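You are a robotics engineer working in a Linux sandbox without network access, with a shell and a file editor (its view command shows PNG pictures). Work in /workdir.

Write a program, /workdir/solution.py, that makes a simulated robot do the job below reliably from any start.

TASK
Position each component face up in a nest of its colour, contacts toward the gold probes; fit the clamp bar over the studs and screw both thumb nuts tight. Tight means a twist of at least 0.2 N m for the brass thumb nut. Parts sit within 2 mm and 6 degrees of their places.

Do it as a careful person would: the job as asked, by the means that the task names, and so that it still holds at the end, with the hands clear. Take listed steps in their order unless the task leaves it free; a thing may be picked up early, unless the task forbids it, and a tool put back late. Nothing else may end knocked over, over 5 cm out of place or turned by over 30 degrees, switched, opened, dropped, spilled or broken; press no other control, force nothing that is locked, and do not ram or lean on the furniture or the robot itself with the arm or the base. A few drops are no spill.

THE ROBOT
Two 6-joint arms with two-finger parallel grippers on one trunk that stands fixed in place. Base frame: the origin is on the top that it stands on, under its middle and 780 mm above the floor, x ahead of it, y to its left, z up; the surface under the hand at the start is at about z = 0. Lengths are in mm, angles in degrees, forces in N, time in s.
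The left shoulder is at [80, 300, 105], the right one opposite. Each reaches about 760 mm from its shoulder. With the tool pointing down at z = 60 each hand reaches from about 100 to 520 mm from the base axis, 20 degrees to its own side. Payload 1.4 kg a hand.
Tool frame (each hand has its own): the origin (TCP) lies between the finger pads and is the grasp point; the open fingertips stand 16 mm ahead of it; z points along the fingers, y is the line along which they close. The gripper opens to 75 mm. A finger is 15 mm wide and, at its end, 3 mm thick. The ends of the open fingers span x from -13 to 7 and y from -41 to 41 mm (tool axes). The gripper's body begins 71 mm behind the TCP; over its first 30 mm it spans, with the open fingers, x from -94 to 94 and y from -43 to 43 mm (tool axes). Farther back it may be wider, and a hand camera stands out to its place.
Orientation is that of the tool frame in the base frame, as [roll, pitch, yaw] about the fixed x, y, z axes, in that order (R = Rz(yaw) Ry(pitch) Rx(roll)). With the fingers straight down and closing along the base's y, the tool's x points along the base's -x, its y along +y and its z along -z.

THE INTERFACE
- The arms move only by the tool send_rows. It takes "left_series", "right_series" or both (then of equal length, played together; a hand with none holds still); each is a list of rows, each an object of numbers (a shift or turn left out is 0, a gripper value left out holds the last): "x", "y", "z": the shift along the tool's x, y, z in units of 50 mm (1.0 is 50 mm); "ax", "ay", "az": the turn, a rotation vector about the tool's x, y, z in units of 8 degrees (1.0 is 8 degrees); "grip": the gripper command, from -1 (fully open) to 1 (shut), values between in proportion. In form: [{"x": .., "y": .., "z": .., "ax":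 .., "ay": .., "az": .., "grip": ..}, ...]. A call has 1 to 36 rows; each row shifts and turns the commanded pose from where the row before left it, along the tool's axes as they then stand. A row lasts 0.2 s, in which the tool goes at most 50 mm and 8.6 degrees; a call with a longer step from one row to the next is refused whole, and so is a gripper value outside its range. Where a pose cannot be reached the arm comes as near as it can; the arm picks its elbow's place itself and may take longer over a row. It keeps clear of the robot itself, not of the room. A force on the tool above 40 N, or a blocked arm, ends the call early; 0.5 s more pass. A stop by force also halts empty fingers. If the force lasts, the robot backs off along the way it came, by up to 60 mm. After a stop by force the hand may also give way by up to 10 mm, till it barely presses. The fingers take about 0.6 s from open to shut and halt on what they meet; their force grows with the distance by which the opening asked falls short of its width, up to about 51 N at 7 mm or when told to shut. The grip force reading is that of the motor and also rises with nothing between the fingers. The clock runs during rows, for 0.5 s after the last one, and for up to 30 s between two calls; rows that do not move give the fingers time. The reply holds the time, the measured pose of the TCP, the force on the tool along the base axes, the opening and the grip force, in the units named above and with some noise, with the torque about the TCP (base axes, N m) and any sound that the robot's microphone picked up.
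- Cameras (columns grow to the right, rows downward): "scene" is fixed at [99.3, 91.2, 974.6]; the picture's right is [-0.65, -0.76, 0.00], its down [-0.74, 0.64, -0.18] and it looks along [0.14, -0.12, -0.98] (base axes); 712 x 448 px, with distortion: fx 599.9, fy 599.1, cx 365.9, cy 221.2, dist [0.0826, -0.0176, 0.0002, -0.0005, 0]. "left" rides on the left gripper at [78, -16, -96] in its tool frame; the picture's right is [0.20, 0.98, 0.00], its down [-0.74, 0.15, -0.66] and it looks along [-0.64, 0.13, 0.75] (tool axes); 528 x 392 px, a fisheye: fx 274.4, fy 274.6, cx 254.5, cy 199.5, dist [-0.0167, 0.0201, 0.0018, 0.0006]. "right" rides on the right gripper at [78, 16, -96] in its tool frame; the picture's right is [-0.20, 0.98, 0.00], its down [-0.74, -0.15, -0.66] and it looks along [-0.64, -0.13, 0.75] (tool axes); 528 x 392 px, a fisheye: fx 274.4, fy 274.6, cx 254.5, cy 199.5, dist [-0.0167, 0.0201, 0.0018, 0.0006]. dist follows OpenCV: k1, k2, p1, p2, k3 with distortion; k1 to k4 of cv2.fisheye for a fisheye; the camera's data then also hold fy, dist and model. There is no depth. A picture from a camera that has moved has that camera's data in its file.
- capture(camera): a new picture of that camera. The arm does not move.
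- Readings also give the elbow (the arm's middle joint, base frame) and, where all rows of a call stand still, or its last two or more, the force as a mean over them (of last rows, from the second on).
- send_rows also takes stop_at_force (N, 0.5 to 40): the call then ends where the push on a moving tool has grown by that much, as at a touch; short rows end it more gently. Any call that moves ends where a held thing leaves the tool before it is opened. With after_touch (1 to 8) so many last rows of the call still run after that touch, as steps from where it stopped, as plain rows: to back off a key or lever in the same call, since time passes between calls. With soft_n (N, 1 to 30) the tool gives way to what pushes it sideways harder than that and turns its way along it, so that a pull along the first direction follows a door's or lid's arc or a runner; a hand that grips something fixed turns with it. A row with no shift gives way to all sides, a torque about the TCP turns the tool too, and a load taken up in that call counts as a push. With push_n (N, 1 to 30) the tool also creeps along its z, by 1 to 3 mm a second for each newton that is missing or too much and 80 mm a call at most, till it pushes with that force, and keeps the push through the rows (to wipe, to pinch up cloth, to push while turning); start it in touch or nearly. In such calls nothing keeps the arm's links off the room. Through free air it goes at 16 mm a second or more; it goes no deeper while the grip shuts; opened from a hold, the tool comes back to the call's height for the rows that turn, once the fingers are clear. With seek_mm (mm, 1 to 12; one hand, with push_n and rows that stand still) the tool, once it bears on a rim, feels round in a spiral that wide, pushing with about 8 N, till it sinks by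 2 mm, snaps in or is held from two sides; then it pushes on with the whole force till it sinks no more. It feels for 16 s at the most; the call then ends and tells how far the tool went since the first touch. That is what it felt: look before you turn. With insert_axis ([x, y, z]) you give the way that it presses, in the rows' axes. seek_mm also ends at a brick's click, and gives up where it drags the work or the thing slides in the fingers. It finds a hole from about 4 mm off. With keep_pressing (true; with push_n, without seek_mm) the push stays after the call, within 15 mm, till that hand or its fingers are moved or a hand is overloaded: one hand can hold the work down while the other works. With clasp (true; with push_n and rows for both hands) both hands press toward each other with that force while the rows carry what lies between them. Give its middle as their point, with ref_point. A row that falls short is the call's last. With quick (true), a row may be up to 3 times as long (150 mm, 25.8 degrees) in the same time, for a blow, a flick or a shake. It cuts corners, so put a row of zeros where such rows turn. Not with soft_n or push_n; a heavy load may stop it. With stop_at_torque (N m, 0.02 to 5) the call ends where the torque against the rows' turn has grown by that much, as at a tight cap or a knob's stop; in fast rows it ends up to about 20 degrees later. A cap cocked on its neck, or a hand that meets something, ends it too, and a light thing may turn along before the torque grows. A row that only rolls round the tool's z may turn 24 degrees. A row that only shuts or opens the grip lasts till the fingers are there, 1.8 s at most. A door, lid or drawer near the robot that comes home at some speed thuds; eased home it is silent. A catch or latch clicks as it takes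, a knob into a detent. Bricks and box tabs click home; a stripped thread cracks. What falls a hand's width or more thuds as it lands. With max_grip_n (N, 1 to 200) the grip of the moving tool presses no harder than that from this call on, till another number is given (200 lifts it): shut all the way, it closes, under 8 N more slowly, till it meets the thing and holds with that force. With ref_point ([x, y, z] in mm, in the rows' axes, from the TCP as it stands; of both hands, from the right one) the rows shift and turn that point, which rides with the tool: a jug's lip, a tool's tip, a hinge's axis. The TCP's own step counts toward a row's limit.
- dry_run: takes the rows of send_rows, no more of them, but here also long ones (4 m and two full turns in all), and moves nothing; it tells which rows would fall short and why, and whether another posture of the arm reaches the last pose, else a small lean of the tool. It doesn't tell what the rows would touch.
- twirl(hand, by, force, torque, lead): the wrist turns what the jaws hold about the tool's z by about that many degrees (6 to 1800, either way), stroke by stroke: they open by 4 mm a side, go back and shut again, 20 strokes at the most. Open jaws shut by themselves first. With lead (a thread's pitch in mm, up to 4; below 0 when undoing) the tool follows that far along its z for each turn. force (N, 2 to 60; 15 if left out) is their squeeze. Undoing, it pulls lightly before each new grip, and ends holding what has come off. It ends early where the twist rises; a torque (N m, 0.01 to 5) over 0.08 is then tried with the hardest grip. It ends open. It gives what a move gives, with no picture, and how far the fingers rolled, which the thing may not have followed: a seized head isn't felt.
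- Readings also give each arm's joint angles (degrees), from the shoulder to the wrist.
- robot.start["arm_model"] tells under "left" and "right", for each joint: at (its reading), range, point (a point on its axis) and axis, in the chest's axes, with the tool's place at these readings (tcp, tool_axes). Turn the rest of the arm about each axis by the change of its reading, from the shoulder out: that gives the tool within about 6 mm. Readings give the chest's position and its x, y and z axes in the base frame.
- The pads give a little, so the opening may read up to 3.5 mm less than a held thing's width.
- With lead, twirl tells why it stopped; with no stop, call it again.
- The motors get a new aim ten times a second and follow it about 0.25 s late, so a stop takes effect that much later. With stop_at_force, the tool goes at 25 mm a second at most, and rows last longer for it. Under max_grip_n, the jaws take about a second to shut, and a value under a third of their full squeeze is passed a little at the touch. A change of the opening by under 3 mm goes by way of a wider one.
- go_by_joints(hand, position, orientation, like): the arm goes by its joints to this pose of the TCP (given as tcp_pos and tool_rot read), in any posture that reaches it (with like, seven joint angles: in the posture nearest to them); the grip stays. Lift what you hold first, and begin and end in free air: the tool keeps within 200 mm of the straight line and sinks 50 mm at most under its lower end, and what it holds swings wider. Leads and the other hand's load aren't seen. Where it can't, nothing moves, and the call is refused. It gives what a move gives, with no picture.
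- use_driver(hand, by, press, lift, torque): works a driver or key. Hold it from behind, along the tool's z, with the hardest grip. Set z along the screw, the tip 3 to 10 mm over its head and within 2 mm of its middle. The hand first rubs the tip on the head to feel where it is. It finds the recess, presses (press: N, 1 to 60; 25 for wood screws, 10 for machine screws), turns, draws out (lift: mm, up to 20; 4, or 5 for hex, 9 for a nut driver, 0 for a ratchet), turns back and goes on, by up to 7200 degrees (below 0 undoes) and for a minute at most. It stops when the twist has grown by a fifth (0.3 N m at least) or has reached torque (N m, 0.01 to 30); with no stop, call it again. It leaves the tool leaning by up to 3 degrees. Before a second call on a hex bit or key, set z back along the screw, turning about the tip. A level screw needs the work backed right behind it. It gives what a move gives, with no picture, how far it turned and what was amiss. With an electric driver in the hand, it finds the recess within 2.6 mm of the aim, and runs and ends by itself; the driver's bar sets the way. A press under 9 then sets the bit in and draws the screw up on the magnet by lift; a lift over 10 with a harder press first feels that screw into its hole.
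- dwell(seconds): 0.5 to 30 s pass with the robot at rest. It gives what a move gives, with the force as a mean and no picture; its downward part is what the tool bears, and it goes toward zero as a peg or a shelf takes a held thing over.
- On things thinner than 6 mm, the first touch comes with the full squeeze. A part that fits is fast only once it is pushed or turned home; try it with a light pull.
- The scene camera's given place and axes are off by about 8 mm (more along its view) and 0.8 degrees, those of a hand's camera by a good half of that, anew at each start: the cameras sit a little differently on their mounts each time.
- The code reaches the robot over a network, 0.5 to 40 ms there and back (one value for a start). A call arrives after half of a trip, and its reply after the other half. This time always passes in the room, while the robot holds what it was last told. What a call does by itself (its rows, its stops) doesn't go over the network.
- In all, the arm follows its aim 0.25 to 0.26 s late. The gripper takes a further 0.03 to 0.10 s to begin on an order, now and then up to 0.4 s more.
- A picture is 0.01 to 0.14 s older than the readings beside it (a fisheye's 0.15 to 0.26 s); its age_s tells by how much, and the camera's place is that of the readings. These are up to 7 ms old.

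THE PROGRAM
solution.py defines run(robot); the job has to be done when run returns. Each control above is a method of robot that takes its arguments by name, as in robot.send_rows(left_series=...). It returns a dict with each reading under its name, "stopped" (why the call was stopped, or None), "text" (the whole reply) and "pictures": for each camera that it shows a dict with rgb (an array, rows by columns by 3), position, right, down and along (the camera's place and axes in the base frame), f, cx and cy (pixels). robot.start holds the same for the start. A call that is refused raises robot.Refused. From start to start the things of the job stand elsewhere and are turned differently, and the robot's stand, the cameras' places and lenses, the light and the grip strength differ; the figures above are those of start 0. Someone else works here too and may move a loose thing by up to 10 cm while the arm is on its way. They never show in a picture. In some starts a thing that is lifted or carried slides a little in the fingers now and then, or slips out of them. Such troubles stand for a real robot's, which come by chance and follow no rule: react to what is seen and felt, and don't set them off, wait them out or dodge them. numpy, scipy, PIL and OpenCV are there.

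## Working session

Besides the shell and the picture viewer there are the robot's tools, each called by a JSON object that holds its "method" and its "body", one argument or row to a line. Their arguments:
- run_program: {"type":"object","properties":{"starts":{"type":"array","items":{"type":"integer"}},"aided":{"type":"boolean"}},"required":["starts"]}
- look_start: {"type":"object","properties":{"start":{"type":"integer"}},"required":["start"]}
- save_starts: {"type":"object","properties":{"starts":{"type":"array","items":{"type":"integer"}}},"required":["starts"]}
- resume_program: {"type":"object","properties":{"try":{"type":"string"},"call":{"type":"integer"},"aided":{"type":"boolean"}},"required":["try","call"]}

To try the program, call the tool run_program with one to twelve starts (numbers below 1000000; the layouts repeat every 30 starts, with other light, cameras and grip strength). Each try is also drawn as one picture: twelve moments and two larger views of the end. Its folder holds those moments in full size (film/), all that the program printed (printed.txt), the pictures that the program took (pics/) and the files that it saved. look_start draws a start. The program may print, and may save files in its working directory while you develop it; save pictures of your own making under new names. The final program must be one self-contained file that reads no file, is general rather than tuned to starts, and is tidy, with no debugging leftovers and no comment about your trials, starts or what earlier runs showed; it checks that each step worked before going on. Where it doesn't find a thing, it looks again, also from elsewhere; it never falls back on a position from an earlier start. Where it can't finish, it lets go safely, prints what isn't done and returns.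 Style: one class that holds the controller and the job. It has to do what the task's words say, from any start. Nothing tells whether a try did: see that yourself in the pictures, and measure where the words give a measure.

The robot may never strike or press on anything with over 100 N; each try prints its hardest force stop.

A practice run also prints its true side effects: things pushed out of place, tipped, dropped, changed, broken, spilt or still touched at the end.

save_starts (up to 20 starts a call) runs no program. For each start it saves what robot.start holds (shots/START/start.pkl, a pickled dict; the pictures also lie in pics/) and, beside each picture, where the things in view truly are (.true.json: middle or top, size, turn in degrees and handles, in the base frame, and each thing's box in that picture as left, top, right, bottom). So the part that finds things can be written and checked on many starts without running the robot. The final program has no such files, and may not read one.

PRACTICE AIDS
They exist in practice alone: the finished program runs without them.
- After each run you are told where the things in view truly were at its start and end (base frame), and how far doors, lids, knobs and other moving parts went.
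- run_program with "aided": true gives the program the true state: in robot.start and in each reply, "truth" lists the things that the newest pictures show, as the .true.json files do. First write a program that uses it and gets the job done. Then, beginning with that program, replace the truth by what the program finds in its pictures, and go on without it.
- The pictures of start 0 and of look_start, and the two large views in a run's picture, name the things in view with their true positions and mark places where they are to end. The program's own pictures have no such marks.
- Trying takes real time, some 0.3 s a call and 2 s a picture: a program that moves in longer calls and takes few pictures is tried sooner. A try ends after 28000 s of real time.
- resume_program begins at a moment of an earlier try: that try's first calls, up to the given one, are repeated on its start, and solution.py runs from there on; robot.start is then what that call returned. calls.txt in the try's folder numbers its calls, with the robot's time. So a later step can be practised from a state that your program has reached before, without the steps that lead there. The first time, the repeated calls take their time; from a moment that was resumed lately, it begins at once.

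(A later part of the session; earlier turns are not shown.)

View /workdir/dev/v.png

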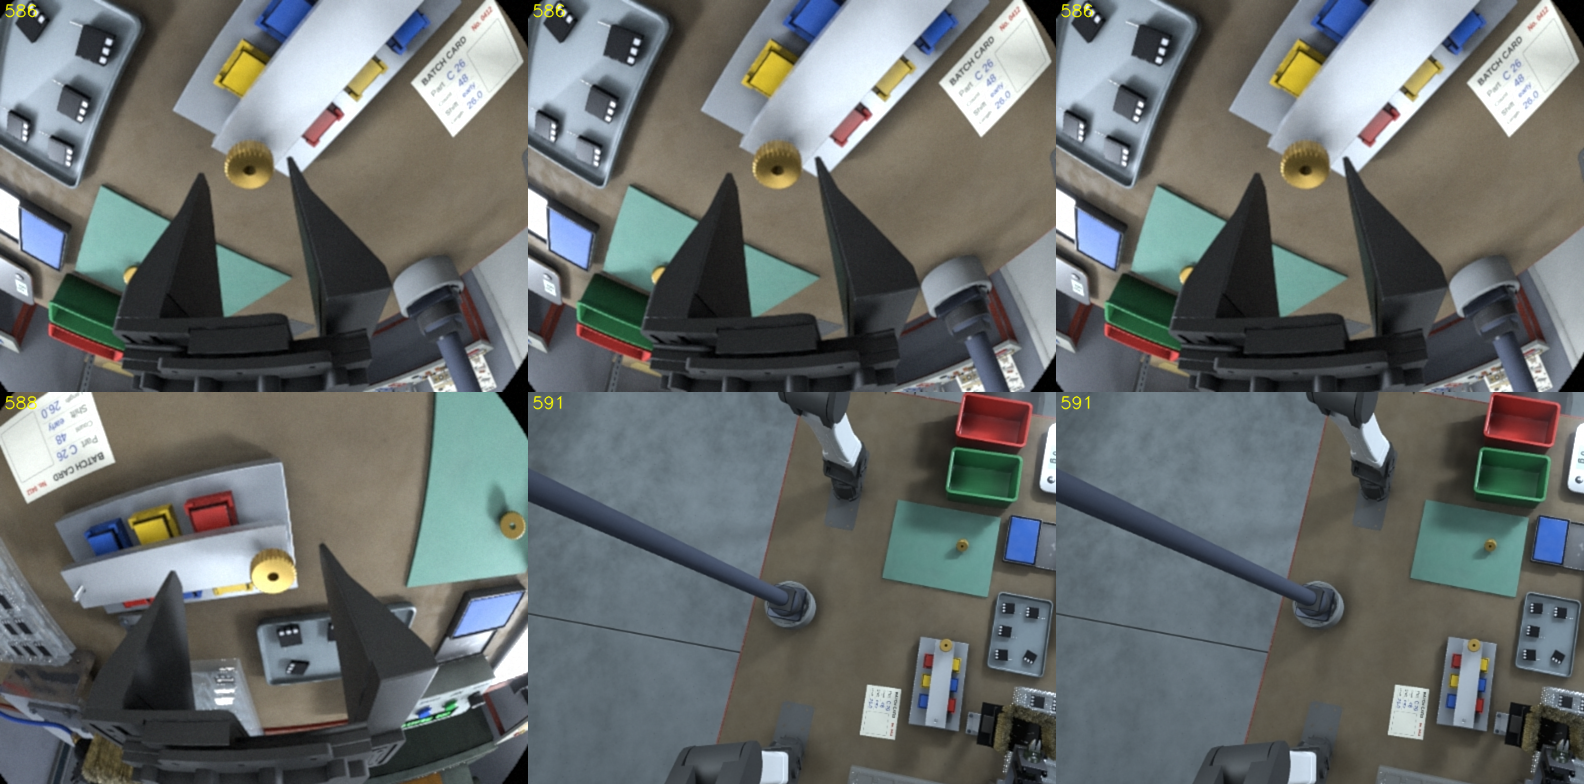

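```bash
cd /workdir && wc -l src/*.py && cat src/a_base.py
```

```text
  434 src/a_base.py
  252 src/b_parts.py
  113 src/c_arm.py
  846 src/d_job.py
 1645 total
"""Seat six components in the test fixture, fit the clamp bar and tighten both thumb nuts.

Lengths are in mm and angles in degrees. A pose is a 4 x 4 matrix in the world frame: the base
frame, tied to where the scene camera shows the fixture. Each hand is calibrated against the
fixture and its own fingers, and every grasp and fit is then guided by that hand's camera.
A thing's own frame has its origin in the middle of its underside.
"""
import contextlib
import itertools
from types import SimpleNamespace as Record

import cv2
import numpy as np
from numpy.linalg import inv, norm
from scipy.optimize import least_squares
from scipy.spatial.transform import Rotation
from scipy.special import erf

# The fixture: x runs through the studs, the probes stand along y = 0.
PLATE = np.array([91.7, 51.8, 17.5])        # half length, half width, top
NEST = np.array([15.3, 16.3])               # half sizes of a nest block
NEST_FLOOR, GUIDE_TOP = 26.0, 29.2
NESTS = [(x, y) for x in (-42.0, 0.0, 42.0) for y in (-22.6, 22.6)]
STUD_X, COLLAR_TOP, STUD_TOP = 76.0, 32.6, 57.0

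# The loose parts: half length, half width, top. The fingers close along a part's y.
SIZE = {"component": np.array([13.0, 12.0, 6.0]),
        "bar": np.array([88.0, 20.0, 10.0]),
        "nut": np.array([13.0, 13.0, 17.0])}
# On a component, whose contacts lie toward its -x: from x, to x, half width.
LABEL, CONTACT = (-7.1, 12.1, 11.12), (-13.0, -8.55, 1.85)
LABEL_TOP, CONTACT_PITCH = 6.6, 7.0
# The rims of a thumb nut: radius and height.
HUB, HEAD = [(7.0, 0.0), (7.0, 6.0)], [(12.1, 6.0), (12.5, 6.5), (12.5, 16.5), (12.1, 17.0)]
HOLE_RADIUS, BAR_HOLE = 3.1, 3.3

# Colours: range of hue, least saturation, and a typical RGB value.
COLOURS = {"red": (-20, 15, 0.45, (170, 48, 42)),
           "yellow": (40, 62, 0.6, (200, 162, 40)),
           "blue": (205, 240, 0.4, (45, 80, 155)),
           "green": (100, 143, 0.34, (45, 110, 58))}
NEST_COLOURS, BIN_COLOURS, BIN_TOP = ("red", "yellow", "blue"), ("green", "red"), 60.0

# The +y finger of a shut gripper, in tool axes: three cross-sections from the tip upward.
FINGER = np.array([[5.9, 0, 13.9], [6.4, 2.7, 14.5], [-4.0, 2.2, 13.0], [-4.6, 0, 13.8],
                   [4.7, 0, -12.1], [6.5, 7.6, -13.3], [-19.0, 7.0, -10.0], [-18.9, 0.3, -1.4],
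                   [9.7, 0, -58.0], [6.6, 25.4, -56.0], [-38.0, 18.0, -42.0], [-45.9, 0.3, -42.0]])
# The undersides of the gripper's body and of its camera: middle and half sizes.
UNDERSIDES = [((-44, 0, -62), (50, 45)), ((78, 0, -80), (16, 32))]
TIP = 14.5                                  # fingertips ahead of the TCP
FULL_OPENING = 75.0
STRAIGHT_ELBOW = 20.0                       # the elbow is kept bent beyond this reading
LENS_BLUR = 1.2                             # pixels
UP = np.array([0.0, 0.0, 1.0])


class Trouble(Exception):
    """A step did not work out."""


# ------------------------------------------------------------------------------- geometry

def pose(x=0.0, y=0.0, z=0.0, rx=0.0, ry=0.0, rz=0.0):
    """The pose with this shift and rotation vector."""
    result = np.eye(4)
    result[:3, :3] = cv2.Rodrigues(np.radians([rx, ry, rz]))[0]
    result[:3, 3] = x, y, z
    return result


def unpose(frame):
    """Shift and rotation vector of a pose."""
    return np.r_[frame[:3, 3], Rotation.from_matrix(frame[:3, :3]).as_rotvec(degrees=True)]


def apply(frame, points):
    return np.asarray(points, float) @ frame[:3, :3].T + frame[:3, 3]


def unit(vectors):
    return vectors / (norm(vectors, axis=-1, keepdims=True) + 1e-12)


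def wrap(angle):
    return (angle + 180) % 360 - 180


def yaw_of(frame):
    return np.degrees(np.arctan2(frame[1, 0], frame[0, 0]))


def tilt_of(frame):
    return np.degrees(np.arccos(np.clip(frame[2, 2], -1, 1)))


def between(start, end, share):
    return start @ pose(*unpose(inv(start) @ end) * share)


def corners(size):
    return np.array(list(itertools.product((-size[0], size[0]), (-size[1], size[1]), (0, size[2]))))


def circle(count):
    angles = np.arange(count) * 2 * np.pi / count
    return np.c_[np.cos(angles), np.sin(angles), np.zeros(count)]


def clearance(points, solids):
    """How far points stay from upright convex solids (below 0: how deep they are in one)."""
    ways = np.r_[circle(120), [UP]].T
    reaches = points @ ways
    return min(((reaches - (solid @ ways).max(0)).max(1).min() for solid in solids), default=np.inf)


def longest_run(values, test):
    """The longest stretch of consecutive values that pass a test."""
    return max((list(run) for passed, run in itertools.groupby(values, test) if passed), key=len, default=[])


def refine(residuals, found, prior, spread, noise, rounds=3, worth=50):
    """Robust Gauss-Newton steps on a pose that is expected within spread of prior.

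    All residuals together count as no more than worth independent ones.
    """
    spread = np.asarray(spread, float)
    for _ in range(rounds):
        now = residuals(found)
        slope = np.array([residuals(found @ pose(*step)) - now for step in np.eye(6) * 0.02]) / 0.02
        weighted = slope / (noise ** 2 + now ** 2) * min(1.0, worth / max(len(now), 1))
        pull = weighted @ now + unpose(inv(prior) @ found) / spread ** 2
        found = found @ pose(*-np.linalg.solve(weighted @ slope.T + np.diag(spread ** -2), pull))
    return found


# -------------------------------------------------------------------------------- cameras

def given_pose(picture):
    """The camera's pose as the robot reports it."""
    frame = pose(*picture["position"])
    axes = np.c_[picture["right"], picture["down"], picture["along"]]
    frame[:3, :3] = Rotation.from_matrix(axes).as_matrix()
    return frame


def make_view(picture, frame, balance=1.0):
    """A picture with its pose, its linear light and a mask of the pixels that show the room."""
    rgb = (np.asarray(picture["rgb"]) / 255 * balance).astype(np.float32)
    free = np.zeros(rgb.shape[:2], np.uint8)
    free[4:-4, 4:-4] = 1
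    return Record(lens=picture, pose=frame, rgb=rgb, light=rgb ** 2.2, free=free,
                  on_hand=picture["model"] == "fisheye")


def pixels(view, points):
    """Where world points appear in the picture."""
    lens, k = view.lens, view.lens["dist"]
    x, y, z = np.moveaxis(apply(inv(view.pose), points), -1, 0)
    if view.on_hand:
        radius = np.hypot(x, y) + 1e-9
        angle = np.arctan2(radius, z)
        scale = angle * np.polyval([k[3], k[2], k[1], k[0], 1], angle ** 2) / radius
        u, v = x * scale, y * scale
    else:
        x, y = x / z, y / z
        square = x * x + y * y
        scale = np.polyval([k[4], k[1], k[0], 1], square)
        u = x * scale + 2 * k[2] * x * y + k[3] * (square + 2 * x * x)
        v = y * scale + 2 * k[3] * x * y + k[2] * (square + 2 * y * y)
    return np.stack([lens["f"] * u + lens["cx"], lens["fy"] * v + lens["cy"]], -1)


def rays(view, spots):
    """World directions of the lines of sight through pixels."""
    lens = view.lens
    matrix = np.array([[lens["f"], 0, lens["cx"]], [0, lens["fy"], lens["cy"]], [0, 0, 1]])
    model = cv2.fisheye if view.on_hand else cv2
    flat = model.undistortPoints(np.array(spots, float).reshape(-1, 1, 2), matrix,
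                                 np.array(lens["dist"], float)).reshape(-1, 2)
    return np.c_[flat, np.ones(len(flat))] @ view.pose[:3, :3].T


def on_plane(view, directions, plane):
    """Where lines of sight meet the z = 0 plane of a pose, in that pose's x and y."""
    eye = apply(inv(plane), view.pose[:3, 3])
    directions = directions @ plane[:3, :3]
    return eye[:2] - directions[:, :2] * (abs(eye[2]) / np.minimum(directions[:, 2:] * np.sign(eye[2]), -1e-3))


def sample(image, spots):
    """Interpolated values of an image at pixels."""
    spots = np.asarray(spots, np.float32)
    grid = spots.reshape(len(spots), -1, 2)
    values = cv2.remap(image, grid[..., 0], grid[..., 1], cv2.INTER_LINEAR)
    return values.reshape(spots.shape[:-1] + image.shape[2:])


def plane_grid(half_x, half_y, step):
    x, y = np.meshgrid(np.arange(-half_x, half_x + step / 2, step),
                       np.arange(-half_y, half_y + step / 2, step))
    return np.stack([x, y, np.zeros_like(x)], -1)


def masked(view, solids, margin=3):
    """The view without the pixels that these convex solids cover."""
    free = view.free.copy()
    for points in solids:
        points = (points[:, None] + points[None]).reshape(-1, 3) / 2
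        hull = cv2.convexHull(np.round(pixels(view, points)).astype(np.int32))
        cv2.fillConvexPoly(free, hull, 0)
        cv2.polylines(free, [hull], True, 0, max(2 * margin, 1))
    return Record(**{**vars(view), "free": free})


def brass_mask(rgb):
    """The pixels that show brass, in light or shade, with its glints."""
    warm, blue = np.minimum(rgb[..., 0], rgb[..., 1]), rgb[..., 2]
    brass = ((warm - blue) / np.clip(warm + blue, 0.15, 0.8) > 0.26).astype(np.uint8)
    glints = (warm > 0.75) & (cv2.morphologyEx(blue, cv2.MORPH_TOPHAT, np.ones((15, 15))) > 0.15)
    return cv2.morphologyEx(brass | glints & cv2.dilate(brass, np.ones((9, 9))), cv2.MORPH_CLOSE, np.ones((5, 5)))


def colour_mask(rgb, colour):
    smooth = cv2.GaussianBlur(rgb, (0, 0), 0.7)
    if colour == "brass":
        return brass_mask(smooth)
    low, high, least, _ = COLOURS[colour]
    hue, saturation, value = cv2.split(cv2.cvtColor(smooth, cv2.COLOR_RGB2HSV))
    return (((hue - low) % 360 < high - low) & (saturation > least) & (value > 0.12)).astype(np.uint8)


# ------------------------------------------------------------------------------- outlines
# An outline is a set of edge points in a thing's frame, each with the edge's direction, the
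# direction out of the thing, and the colour weights that fall across it (zeros: any change).

def outline(points, along, outward, weights=(0, 0, 0)):
    return np.stack(np.broadcast_arrays(points, along, outward, weights), 1).astype(float)


def flat_outline(points, outward, weights=(0, 0, 0)):
    return outline(points, np.cross(outward, UP), outward, weights)


def rectangle(centre, half, shares, weights=(0, 0, 0)):
    """Outline of a level rectangle, with points at these shares of each half side."""
    sides = [(np.array(out), np.cross(out, UP)) for out in ((1, 0, 0), (-1, 0, 0), (0, 1, 0), (0, -1, 0))]
    return np.concatenate([
        flat_outline(centre + (out + np.outer(shares, along)) * [half[0], half[1], 0], out, weights)
        for out, along in sides])


def chroma(colour):
    """Colour weights that give this colour a high value and any grey none."""
    typical = (np.array(COLOURS[colour][3]) / 255) ** 2.2
    return unit(typical - typical.mean())


def edge_pixels(view, frame, edges):
    """Pixels of an outline, and its outward normals in the picture."""
    points, along, outward, _ = np.moveaxis(edges, 1, 0)
    spots = pixels(view, apply(frame, points))
    normals = unit(pixels(view, apply(frame, points + 0.1 * along)) - spots)[:, ::-1] * [1, -1]
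    side = ((pixels(view, apply(frame, points + 0.1 * outward)) - spots) * normals).sum(1)
    return spots, normals * np.sign(side)[:, None]


def find_edges(view, spots, normals, weights, reach):
    """Offsets along the normals to the strongest edge within reach, and which are real edges."""
    steps = np.arange(-reach - 1.5, reach + 1.6, 0.5)
    lines = spots[:, None] + steps[:, None] * normals[:, None]
    across = (normals[:, ::-1] * [1, -1])[:, None]
    smooth = cv2.GaussianBlur(view.light, (0, 0), 0.7)
    profile = sum(sample(smooth, lines + shift * across) for shift in (-1, 0, 1)) / 3
    fall, steps = profile[:, :-4] - profile[:, 4:], steps[3:-3]
    score = np.where(weights.any(1)[:, None], (fall * weights[:, None]).sum(-1), norm(fall, axis=-1))
    before, here, after = score[:, :-2], score[:, 1:-1], score[:, 2:]
    strength = here / np.sqrt(profile[:, 3:-3].mean(-1) + 0.005) * ((here >= before) & (here >= after))
    best = np.arange(len(spots)), np.argmax(strength * np.exp(-0.5 * (steps / reach) ** 2), 1)
    bend = np.minimum((before - 2 * here + after)[best], -1e-9)
    return steps[best[1]] + np.clip(0.25 * (before - after)[best] / bend, -1, 1), strength[best] > 0.035


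def fit_outline(view, edges_at, prior, spread, reaches=(8, 4, 2)):
    """Fit a pose to the picture's edges. Gives it with the share and number of points that agree."""
    found = prior
    for reach in reaches:
        edges = edges_at(found)
        spots, normals = edge_pixels(view, found, edges)
        shown = sample(view.free, spots) > 0 if len(edges) else np.zeros(0, bool)
        if shown.sum() < 12:
            return prior, 0.0, 0
        edges, spots, normals = edges[shown], spots[shown], normals[shown]
        offsets, real = find_edges(view, spots, normals, edges[:, 3], reach)
        points, seen, normals = edges[real, 0], (spots + offsets[:, None] * normals)[real], normals[real]

        def residuals(frame):
            return ((pixels(view, apply(frame, points)) - seen) * normals).sum(1)

        found = refine(residuals, found, prior, spread, reach / 5)
    agree = int((np.abs(residuals(found)) < 0.9).sum())
    return found, agree / shown.sum(), agree


# -------------------------------------------------------------------------------- fingers

def finger_solids(opening):
    """The fingers as four convex pieces, in tool axes."""
    return [(FINGER[first:first + 8] + [0, opening / 2, 0]) * [1, side, 1]
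            for side in (-1, 1) for first in (0, 4)]


def hand_points(opening):
    """Points all over the fingers, and points all over the rest of the hand's underside."""
    fingers = [solid[:, None] * share + solid * (1 - share)
               for solid in finger_solids(opening) for share in (0.25, 0.5)]
    rest = [(plane_grid(*half, 10) + middle).reshape(-1, 3) for middle, half in UNDERSIDES]
    return np.reshape(fingers, (-1, 3)), np.concatenate(rest)


def finger_outline(view, tool, opening):
    pieces = []
    for solid in finger_solids(opening):
        seen = apply(inv(view.pose) @ tool, solid)
        hull = cv2.convexHull((seen[:, :2] / seen[:, 2:]).astype(np.float32), returnPoints=False).ravel()
        for a, b in zip(hull, np.roll(hull, -1)):
            if a // 4 != b // 4 or solid[[a, b], 2].min() > 0:
                count = int(norm(solid[b] - solid[a]) / 2.5) + 2
                points = solid[a] + np.outer((np.arange(count) + 0.5) / count, solid[b] - solid[a])
                points = points[points[:, 2] > -40]
                pieces.append(outline(points, unit(solid[b] - solid[a]), unit(points - solid.mean(0)),
                                      -unit(np.ones(3))))
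    return np.concatenate(pieces)


def fit_mount(view, opening):
    """The camera's true pose in the tool frame, from a view posed at its nominal place there."""
    edges = finger_outline(view, np.eye(4), opening)
    normals = edge_pixels(view, np.eye(4), edges)[1]
    shifts = np.array(list(itertools.product(np.arange(-15, 15.1, 1.5), repeat=3)))
    spots = pixels(view, edges[:, 0] + shifts[:, None])
    smooth = cv2.GaussianBlur(view.rgb, (0, 0), 1.0)
    rise = sample(smooth, spots + 2.5 * normals) - sample(smooth, spots - 2.5 * normals)
    start = pose(*shifts[np.clip(rise, -0.03, 0.08).sum((1, 2)).argmax()])
    tool, share, _ = fit_outline(view, lambda frame: finger_outline(view, frame, opening), start,
                                 [5, 5, 5, 0.3, 0.3, 0.3], (6, 3, 2))
    return inv(tool) @ view.pose, share


# -------------------------------------------------------------------------------- fixture

def blobs(view, colour, height):
    """Patches of a colour as they would lie at this height: centre, short and long side, fill."""
    mask = colour_mask(view.rgb, colour) & view.free
    width = 5 if view.on_hand else 3
    mask = cv2.morphologyEx(mask, cv2.MORPH_OPEN, np.ones((width, width), np.uint8))
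    found = []
    for contour in cv2.findContours(mask, cv2.RETR_EXTERNAL, cv2.CHAIN_APPROX_NONE)[0]:
        rim = contour[:, 0] + 0.5 * unit(contour[:, 0] - contour[:, 0].mean(0))
        rim = on_plane(view, rays(view, rim), pose(z=height)).astype(np.float32)
        centre, sides, _ = cv2.minAreaRect(rim)
        found.append(Record(colour=colour, centre=np.array(centre), short=min(sides), long=max(sides),
                            fill=cv2.contourArea(rim) / max(sides[0] * sides[1], 1), contour=contour[:, 0]))
    return found


def spot_fixture(view, near=None, covered=False):
    """The fixture's rough pose from the pattern of its nests, or None.

    Of the two poses that fit, it is the one turned more like near. Covered means that the bar is on.
    """
    centres = np.array([blob.centre for colour in NEST_COLOURS for blob in blobs(view, colour, NEST_FLOOR)
                        if blob.short > (12 if covered else 22) and 25 < blob.long < 52])
    nests, best, least = np.array(NESTS) @ [1, 1.28j if covered else 1j], None, 30.0
    centres = centres.reshape(-1, 2) @ [1, 1j]
    for a, b in itertools.permutations(centres, 2):
        for first, second in itertools.combinations(nests, 2):
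            turn = (b - a) / (second - first)
            if abs(abs(turn) - 1) < 0.15:
                middle = a - turn * first
                miss = np.abs((middle + turn * nests)[:, None] - centres).min(1).clip(max=10).sum()
                if miss < least:
                    best, least = pose(middle.real, middle.imag, rz=np.angle(turn, deg=True)), miss
    if best is not None and near is not None and abs(yaw_of(inv(near) @ best)) > 90:
        return best @ pose(rz=180)
    return best


def align_nests(view, fixture, colours):
    """The fixture's pose, shifted to where the view shows the outer ends of its nests."""
    shifts, patch, score = plane_grid(46, 46, 2).reshape(-1, 1, 3), plane_grid(14, 7, 3.5).reshape(-1, 3), 0
    for (x, y), colour in zip(NESTS, colours):
        points = shifts + apply(fixture, patch + [x, 1.35 * y, GUIDE_TOP])
        score = score + sample(colour_mask(view.rgb, colour), pixels(view, points)).mean(1)
    return pose(*shifts[score >= 0.95 * score.max()].mean((0, 1))) @ fixture


def nest_colours(view, fixture):
    floors = [pixels(view, apply(fixture @ pose(x, y, NEST_FLOOR), plane_grid(9, 9, 3))) for x, y in NESTS]
    masks = {colour: colour_mask(view.rgb, colour) for colour in NEST_COLOURS}
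    return [max(masks, key=lambda colour: sample(masks[colour], floor).sum()) for floor in floors]


def white_balance(view, fixture):
    """Channel gains that make the fixture's plate grey."""
    points = rectangle(PLATE[2] * UP, (78, 46), np.linspace(-1, 1, 15))[:, 0]
    colours = sample(cv2.blur(view.rgb, (3, 3)), pixels(view, apply(fixture, points))) + 1e-3
    return np.clip(np.median(colours.mean(1, keepdims=True) / colours, 0), 0.8, 1.25)


def behind_boxes(points, eye, boxes):
    """Which points are hidden from the eye by boxes, each a lowest and a highest corner."""
    crossings = (np.asarray(boxes, float)[None] - points[:, None, None]) / (eye - points + 1e-9)[:, None, None]
    enter, leave = crossings.min(2).max(-1), crossings.max(2).min(-1)
    return ((leave > enter) & (leave > 0.004)).any(1)


def box(x, y, bottom, size):
    return [[x - size[0], y - size[1], bottom], [x + size[0], y + size[1], bottom + size[2]]]


def fixture_outline(view, frame, colours, loaded):
    """The edges of the plate and the nests that show; loaded lists the boxes of what is on them."""
    pieces = [rectangle(PLATE[2] * UP, PLATE, np.linspace(-0.95, 0.95, 26))]
    boxes = [box(0, 0, 0, (60, 4, 29))] + list(loaded)
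    for side in (-1, 1):
        boxes += [box(side * STUD_X, 0, 0, (9, 9, COLLAR_TOP + 1)), box(side * STUD_X, 0, 0, (5, 5, STUD_TOP))]
    for (x, y), colour in zip(NESTS, colours):
        boxes += [box(x, y, 0, (*NEST, NEST_FLOOR)), box(x, 0, 27, (9, 10, 4))]
        pieces.append(rectangle((x, y, GUIDE_TOP), NEST + 0.2, (-0.85, -0.75, 0.75, 0.85), chroma(colour)))
        if all(norm(np.mean(each, 0)[:2] - (x, y)) > 1 for each in loaded):
            pieces.append(rectangle((x, y, NEST_FLOOR), NEST, np.linspace(-0.36, 0.36, 7), chroma(colour)))
    edges = np.concatenate(pieces)
    eye = apply(inv(frame), view.pose[:3, 3])
    return edges[~behind_boxes(edges[:, 0] + 0.05 * edges[:, 2], eye, boxes)]
```

```bash
cd /workdir && cat src/b_parts.py src/c_arm.py
```

```text
# ---------------------------------------------------------------------------------- parts

def hull_points(kind):
    """Points whose convex hull is the part."""
    if kind != "nut":
        return corners(SIZE[kind])
    return np.concatenate([circle(16) * r + z * UP for r, z in HUB + HEAD])


def at_rest(view, kind, frame):
    """A loose part's fitted pose, made level if it nearly is, and drawn nearer if it is in the table.

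    So is any component, whose label looks a little smaller than it is.
    """
    frame = pose(*frame[:3, 3], rz=yaw_of(frame)) if tilt_of(frame) < 4 else frame
    sight = view.pose[:3, 3] - frame[:3, 3]
    sunk = max(2.2 * (kind == "component"), -5.0 - apply(frame, hull_points(kind))[:, 2].min())
    return pose(*sight * sunk / sight[2]) @ frame


def pixels_within(view, rim, share):
    """The pixels inside a rim of world points, or None if less than a share of them show the room."""
    hull = cv2.convexHull(np.round(pixels(view, rim)).astype(np.int32))
    spots = np.argwhere(cv2.fillConvexPoly(np.zeros_like(view.free), hull, 1) & view.free)[:, ::-1]
    return spots if len(spots) > max(80, share * cv2.contourArea(hull)) else None


def component_pattern(points, blur, eye):
    """The shapes that make up a component's top at these points, each with a colour of its own.

    They are the body, the contacts, the label with its shading, and what lies beyond three sides.
    """
    def band(axis, low, high, wall=0.0, depth=0.0):
        slope = eye[axis] / eye[2]
        low, high = low + min(slope, 0) * wall, high + max(slope, 0) * wall
        at = points[:, axis] - slope * depth
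        return (erf((at - low) / blur[:, axis]) - erf((at - high) / blur[:, axis])) / 2

    length, width, height = SIZE["component"]
    x, y = points.T / width
    label = band(0, *LABEL[:2]) * band(1, -LABEL[2], LABEL[2])
    contacts = band(0, *CONTACT[:2]) * sum(band(1, at - CONTACT[2], at + CONTACT[2])
                                           for at in (-CONTACT_PITCH, 0, CONTACT_PITCH))
    along = band(0, -length, length, height, LABEL_TOP - height)
    across = band(1, -width, width, height, LABEL_TOP - height)
    shapes = [np.ones(len(x)), contacts, contacts * y]
    shapes += [label * x ** i * y ** j for i in range(3) for j in range(5 - 2 * i)]
    for beyond, way in ((1 - across) * (y < 0), x), ((1 - across) * (y > 0), x), (across * (1 - along) * (x > 0), y):
        shapes += [beyond, beyond * way, beyond * way ** 2]
    return np.transpose(shapes)


def component_match(view, around, blur):
    """A function that tells how the pixels near a pose differ from a component at some pose."""
    length, width, _ = SIZE["component"] + blur + 0.5
    rim = [[x, y, LABEL_TOP] for x in (CONTACT[0] + 1.8, length) for y in (-width, width)]
    spots = pixels_within(view, apply(around, rim), 0.6)
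    if spots is None:
        return None
    columns, rows = spots.T
    light = cv2.GaussianBlur(view.light, (0, 0), np.sqrt(blur ** 2 - LENS_BLUR ** 2) + 0.01)[rows, columns]
    top = pose(z=LABEL_TOP)
    sight, beside, below = (rays(view, spots + step) for step in ((0, 0), (1, 0), (0, 1)))
    here, beside, below = (on_plane(view, lines, around @ top) for lines in (sight, beside, below))
    widths = np.hypot(beside - here, below - here) * blur * np.sqrt(2)
    eye = apply(inv(around @ top), view.pose[:3, 3])

    def match(frame):
        pattern = component_pattern(on_plane(view, sight, frame @ top), widths, eye)
        colours = np.linalg.solve(pattern.T @ pattern + 1e-3 * np.eye(pattern.shape[1]), pattern.T @ light)
        return (light - pattern @ colours).ravel() / np.sqrt(light.var(0).mean() + 1e-9)

    return match


def contact_contrast(view, frame, shifts=(0, 0, 0)):
    """How much whiter the dullest of a component's contacts shows than the gaps between them.

    With several shifts of the pose, it gives a value for each.
    """
    points = apply(frame, [[np.mean(CONTACT[:2]), y * CONTACT_PITCH, LABEL_TOP] for y in (-1, 0, 1, -0.5, 0.5)])
    white = sample(view.rgb, pixels(view, np.expand_dims(shifts, -2) + points)).min(-1)
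    return white[..., :3].min(-1) - white[..., 3:].mean(-1)


def bar_outline():
    """The bar's sides and holes, and a little of its ends, which are easily taken for the plate's."""
    size = SIZE["bar"]
    sides = rectangle(size[2] * UP, size, np.linspace(-0.92, 0.92, 24))[48:]
    ends = rectangle(size[2] * UP, size, np.linspace(-0.8, 0.8, 5))[:10]
    holes = [flat_outline(circle(20) * BAR_HOLE + [x, 0, size[2]], -circle(20), unit(np.ones(3)))
             for x in (-STUD_X, STUD_X)]
    return np.concatenate([sides, ends] + holes)


def brass_share(view, spots):
    """How much of each pixel is brass, with the blur at its edges unmixed."""
    (left, top), (right, bottom) = spots.min(0), spots.max(0) + 1
    light = view.light[top:bottom, left:right]
    mask = colour_mask(view.rgb[top:bottom, left:right], "brass")
    disc = cv2.getStructuringElement(cv2.MORPH_ELLIPSE, (5, 5))
    inner, outer = cv2.erode(mask, disc), cv2.erode(1 - mask, disc)
    brass, other = (cv2.GaussianBlur(light * region[..., None], (0, 0), 2)
                    / (cv2.GaussianBlur(region * 1.0, (0, 0), 2)[..., None] + 1e-9) for region in (inner, outer))
    share = ((light - other) * (brass - other)).sum(-1) / (((brass - other) ** 2).sum(-1) + 1e-9)
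    return np.clip(share, inner, 1 - outer)[spots[:, 1] - top, spots[:, 0] - left]


def nut_match(view, around, blur):
    """A function that tells how the pixels near a pose differ from a nut at some pose."""
    radius, _, top = SIZE["nut"]
    drums = [np.concatenate([circle(32) * r + z * UP for r, z in rims]) for rims in (HUB, HEAD)]
    rim = apply(around, top * 0.6 * UP) + circle(16) @ view.pose[:3, :3].T * (radius + 6)
    spots = pixels_within(view, rim, 0.3)
    if spots is None:
        return None
    face = pose(z=top * (apply(inv(around), view.pose[:3, 3])[2] > 0))
    seen, ways = brass_share(view, spots), circle(32)[:, :2].T
    middle = norm(on_plane(view, rays(view, spots), around @ face), axis=1) < 2 * HOLE_RADIUS
    if middle.any():
        light = view.light[spots[middle, 1], spots[middle, 0]].mean(-1)
        seen[middle] *= np.clip(1.6 * light / (np.percentile(light, 70) + 1e-6) - 0.4, 0, 1)
    reaches = spots @ ways

    def cover(frame, points):
        outside = (reaches - (pixels(view, apply(frame, points)) @ ways).max(0)).max(1)
        return (1 - erf(outside / blur / np.sqrt(2))) / 2

    def match(frame):
        body = np.maximum(*(cover(frame, drum) for drum in drums))
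        return (seen - body * (1 - cover(frame @ face, circle(16) * HOLE_RADIUS))) * 2

    return match


def fit_part(view, kind, prior, spread):
    """A part's pose near prior, and how well the picture bears it out, from 0 to 1."""
    if kind == "bar":
        return fit_outline(view, lambda frame: bar_outline(), prior, spread)[:2]
    found = prior
    for blur, worth in ((2.5, 100), (LENS_BLUR, 1000), (LENS_BLUR, 1000)):
        match = (nut_match if kind == "nut" else component_match)(view, found, blur)
        if match is None:
            return prior, 0.0
        found = refine(match, found, prior, spread, blur / 8, rounds=5, worth=worth)
    if kind == "component" and view.on_hand and contact_contrast(view, found) < 0.02:
        return found, 0.0
    return found, 1 - np.mean(match(found) ** 2)


def guess_components(view, colour, height):
    """Poses with the label on a patch of its colour, which on the fixture may merge with a nest."""
    guesses, mask = [], colour_mask(view.rgb, colour)
    for blob in blobs(view, colour, height + LABEL_TOP):
        if blob.short < 13 or blob.long > (29 if height < PLATE[2] else 90):
            continue
        play = blob.long // 2 - 8 if blob.long > 29 else 0
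        middles = plane_grid(play, play, 1.5).reshape(-1, 3) + [*blob.centre, height]
        if play:
            middles = middles[sample(mask, pixels(view, middles[:, None] + circle(8) * 7 + LABEL_TOP * UP)).all(1)]
        turns = [pose(rz=yaw) @ pose(-np.mean(LABEL[:2])) for yaw in range(0, 360, 5) if len(middles)]
        contrast = np.array([contact_contrast(view, turn, middles) for turn in turns])
        while np.isfinite(contrast).any():
            turn, middle = np.unravel_index(contrast.argmax(), contrast.shape)
            if not play or contrast.max() > 0.05:
                guesses.append(pose(*middles[middle]) @ turns[turn])
            contrast[:, norm(middles - middles[middle], axis=1) < 15] = -np.inf
    return guesses


def guess_nuts(view, height):
    return [pose(*blob.centre, height) for blob in blobs(view, "brass", height + 13)
            if 17 < blob.short and blob.long < 45]


def guess_bars(view, height):
    """Poses at which two dark spots on plain grey lie as far apart as the bar's holes."""
    grid = plane_grid(300, 550, 1.0) + [300, 150, height + SIZE["bar"][2]]
    spots = pixels(view, grid)
    flat = sample(view.rgb, spots)
    grey = cv2.GaussianBlur(flat.mean(-1), (0, 0), 1.2)
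    ring = cv2.circle(np.zeros((17, 17), np.uint8), (8, 8), 8, 1)
    least, most = cv2.erode(grey, ring), cv2.dilate(grey, ring)
    tint = cv2.filter2D(flat, -1, ring / ring.sum())
    depth = (least - grey) / (most + 1e-3) * (tint.min(-1) > 0.72 * tint.max(-1)) * sample(view.free, spots)
    peaks = (depth > 0.12) & (depth == cv2.dilate(depth, np.ones((9, 9))))
    guesses = []
    for a, b in itertools.combinations(grid[peaks], 2):
        if abs(norm(b - a) - 2 * STUD_X) < 9:
            frame = pose(*(a + b)[:2] / 2, height, rz=np.degrees(np.arctan2(b[1] - a[1], b[0] - a[0])))
            top = sample(view.rgb, pixels(view, apply(frame, plane_grid(64, 12, 4) + 10 * UP)))
            if np.mean(top.min(-1) > 0.72 * top.max(-1)) > 0.9:
                guesses.append(frame)
    return guesses


def guess_parts(view, kind, colour, height):
    """Rough poses of whatever in the picture could be such a part lying at this height."""
    if kind == "component":
        return guess_components(view, colour, height)
    return guess_bars(view, height) if kind == "bar" else guess_nuts(view, height)


def lying_nut(view, guess):
    """The pose and quality of a nut that may stand, be tipped over or lie on its side."""
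    found, quality = fit_part(view, "nut", guess, [5, 5, 2, 0.1, 0.1, 0.1])
    if 0.5 < quality < 0.94:
        tips = [pose(z=9, rz=yaw) @ pose(ry=tilt) @ pose(z=-11) for tilt in (47, 90) for yaw in range(0, 360, 60)]
        other, better = max((fit_part(view, "nut", guess @ tip, [3, 3, 3, 12, 6, 12]) for tip in tips),
                            key=lambda pair: pair[1])
        if better > quality + 0.02:
            return other @ pose(rz=np.degrees(np.arctan2(other[2, 1], other[2, 0]))), better
    return found, quality


def locate(view, kind, guess):
    """The pose of a loose part from a rough guess, and the quality of that fit."""
    return lying_nut(view, guess) if kind == "nut" else fit_part(view, kind, guess, [5, 5, 3, 8, 8, 10])


def bare_mask(view, ground):
    """The pixels that show nothing but table, whose colour is ground, or plain green mat."""
    smooth = cv2.GaussianBlur(view.rgb, (0, 0), 1.2) + 0.02
    like_table = (norm(unit(smooth) - unit(ground), axis=-1) < 0.09) & (norm(smooth, axis=-1) > 0.45 * norm(ground))
    hue, saturation, _ = cv2.split(cv2.cvtColor(smooth, cv2.COLOR_RGB2HSV))
    like_mat = (np.abs(hue - 148) < 22) & (np.abs(saturation - 0.3) < 0.15) & (colour_mask(view.rgb, "green") == 0)
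    contrast = cv2.morphologyEx(np.log(smooth), cv2.MORPH_GRADIENT, np.ones((3, 3))).max(-1)
    return ((like_table | like_mat) & (contrast < 0.11)).astype(np.uint8) & view.free


def low_mask(view, ground, known):
    """The pixels that show no big thing other than the known solids."""
    things = masked(view, known).free & (1 - bare_mask(view, ground))
    things = cv2.morphologyEx(things, cv2.MORPH_OPEN, cv2.getStructuringElement(cv2.MORPH_ELLIPSE, (7, 7)))
    _, labels, stats, _ = cv2.connectedComponentsWithStats(things)
    things &= stats[labels, cv2.CC_STAT_AREA] > 2500
    return view.free & cv2.erode(1 - things, np.ones((7, 7)))


def bin_solids(view):
    """The bins as upright solids, each on the ground that its silhouette covers at both foot and rim."""
    solids = []
    for blob in (each for colour in BIN_COLOURS for each in blobs(view, colour, BIN_TOP)):
        if blob.short > 45 and blob.long > 80 and blob.fill > 0.45:
            foot, rim = (cv2.convexHull(on_plane(view, rays(view, blob.contour), pose(z=z)).astype(np.float32))
                         for z in (BIN_TOP / 4, BIN_TOP))
            area, ground = cv2.intersectConvexConvex(foot, rim)
            if area > 0:
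                solids.append(np.concatenate([np.insert(ground[:, 0], 2, z, 1) for z in (0, BIN_TOP)]))
    return solids


# ----------------------------------------------------------------------------------- arms
# The robot's readings and commands follow its nominal model. An arm's errors (24 numbers: base
# pose, joint offsets, joint give per N m, tool pose) lead from those to the true pose.

def make_arm(start, hand):
    model, chest = start["arm_model"][hand], np.array(start["chest position"])
    moving = np.any(model["axis"], axis=1)
    home = pose(*chest + model["tcp"])
    home[:3, :3] = Rotation.from_matrix(np.transpose(model["tool_axes"])).as_matrix()
    command = read_pose(start, hand)
    return Record(hand=hand, moving=moving, home=home, command=command, parked=False,
                  at=np.array(model["at"])[moving], limits=np.array(model["range"])[moving],
                  points=np.array(model["point"])[moving] + chest, axes=unit(np.array(model["axis"])[moving]),
                  mount=inv(command) @ given_pose(start["pictures"][hand]), balance=1.0,
                  errors=np.zeros(24), calibrated=False)


def read_pose(reading, hand):
    frame = pose(*reading[hand + "_tcp_pos"])
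    frame[:3, :3] = Rotation.from_euler("xyz", reading[hand + "_tool_rot"], degrees=True).as_matrix()
    return frame


def turn_about(point, axis, angle):
    result = pose(0, 0, 0, *np.multiply(axis, angle))
    result[:3, 3] = point - result[:3, :3] @ point
    return result


def pointing_down(x=0.0, y=0.0, z=0.0, yaw=0.0):
    """A tool pose with the fingers straight down and the camera looking along yaw."""
    return pose(x, y, z, rz=yaw) @ pose(ry=180)


def bearing(arm, point):
    x, y = point[:2] - arm.points[0, :2]
    return np.degrees(np.arctan2(y, x))


def distance(arm, point):
    return norm(point[:2] - arm.points[0, :2])


def forward(arm, joints):
    """The nominal tool pose, with a point and the direction of each joint's axis."""
    moved, points, axes = np.eye(4), [], []
    for point, axis, angle in zip(arm.points, arm.axes, joints - arm.at):
        points.append(apply(moved, point))
        axes.append(moved[:3, :3] @ axis)
        moved = moved @ turn_about(point, axis, angle)
    return moved @ arm.home, np.array(points), np.array(axes)


def inverse(arm, tool):
    """Joint angles for a nominal tool pose, and how far they are from a limit (below 0: no reach)."""
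    wrist = apply(tool @ inv(arm.home), arm.points[-1])
    joints = np.array([bearing(arm, wrist) * arm.axes[0, 2], 10, 95, 70, 90, 0])
    joints[-1] = unpose(inv(forward(arm, joints)[0]) @ tool)[5] * (arm.axes[-1] @ arm.home[:3, 2])
    for _ in range(12):
        now, points, axes = forward(arm, joints)
        miss = np.r_[wrist - points[-1], unpose(tool @ inv(now))[3:]]
        if norm(miss) < 0.01:
            joints = wrap(joints)
            spare = np.r_[joints - arm.limits[:, 0], arm.limits[:, 1] - joints, joints[2] - STRAIGHT_ELBOW]
            return joints, spare.min()
        slopes = np.c_[np.radians(np.cross(axes, points[-1] - points)), axes]
        step = np.linalg.solve(slopes @ slopes.T + 1e-4 * np.eye(6), slopes @ miss)
        joints = joints + step * min(1.0, 30 / np.abs(step).max())
    return joints, -90.0


def posture(arm, tool):
    """A nominal tool pose with the joints' axes and the torque that gravity puts on them."""
    _, points, axes = forward(arm, inverse(arm, tool)[0])
    centres = np.array([points[1:3].mean(0), points[2:4].mean(0), points[4], apply(tool, [10, 0, -100])])
    weights = np.outer([13, 10, 8, 8], -UP) / 1000
    torques = [np.cross(centres - point, weights)[first:].sum(0) @ axis
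               for point, axis, first in zip(points, axes, (0, 0, 1, 2, 3, 3))]
    return Record(tool=tool, points=points, axes=axes, torques=np.array(torques))


def true_pose(stance, errors):
    base, offsets, give, tool = errors.reshape(4, 6)
    moved = pose(*base)
    for point, axis, angle in zip(stance.points, stance.axes, offsets + give * stance.torques):
        moved = moved @ turn_about(point, axis, angle)
    return moved @ stance.tool @ pose(*tool)


def nominal_pose(arm, goal):
    """The nominal tool pose at which the tool truly stands at goal."""
    tool = goal
    for _ in range(3):
        tool = tool @ inv(true_pose(posture(arm, tool), arm.errors)) @ goal
    return tool


def reach_margin(arm, goal):
    """How many degrees the joints have to spare with the tool at a true pose."""
    return inverse(arm, nominal_pose(arm, goal))[1] if distance(arm, goal[:3, 3]) < 620 else -90.0


def fit_errors(sightings):
    """An arm's errors from pairs of a posture and the true tool pose that was seen in it."""
    spread = np.r_[[25, 25, 2, 0.15, 0.15, 1], [3] * 6, [0.4] * 6, [1, 1, 1, 0.3, 0.3, 0.3]]

    def residuals(scaled):
        misses = [unpose(inv(seen) @ true_pose(stance, scaled * spread)) for stance, seen in sightings]
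        return np.r_[np.ravel(np.divide(misses, [0.5, 0.5, 0.5, 0.2, 0.2, 0.15])), scaled]

    return least_squares(residuals, np.zeros(24), loss="soft_l1", max_nfev=40).x * spread
```

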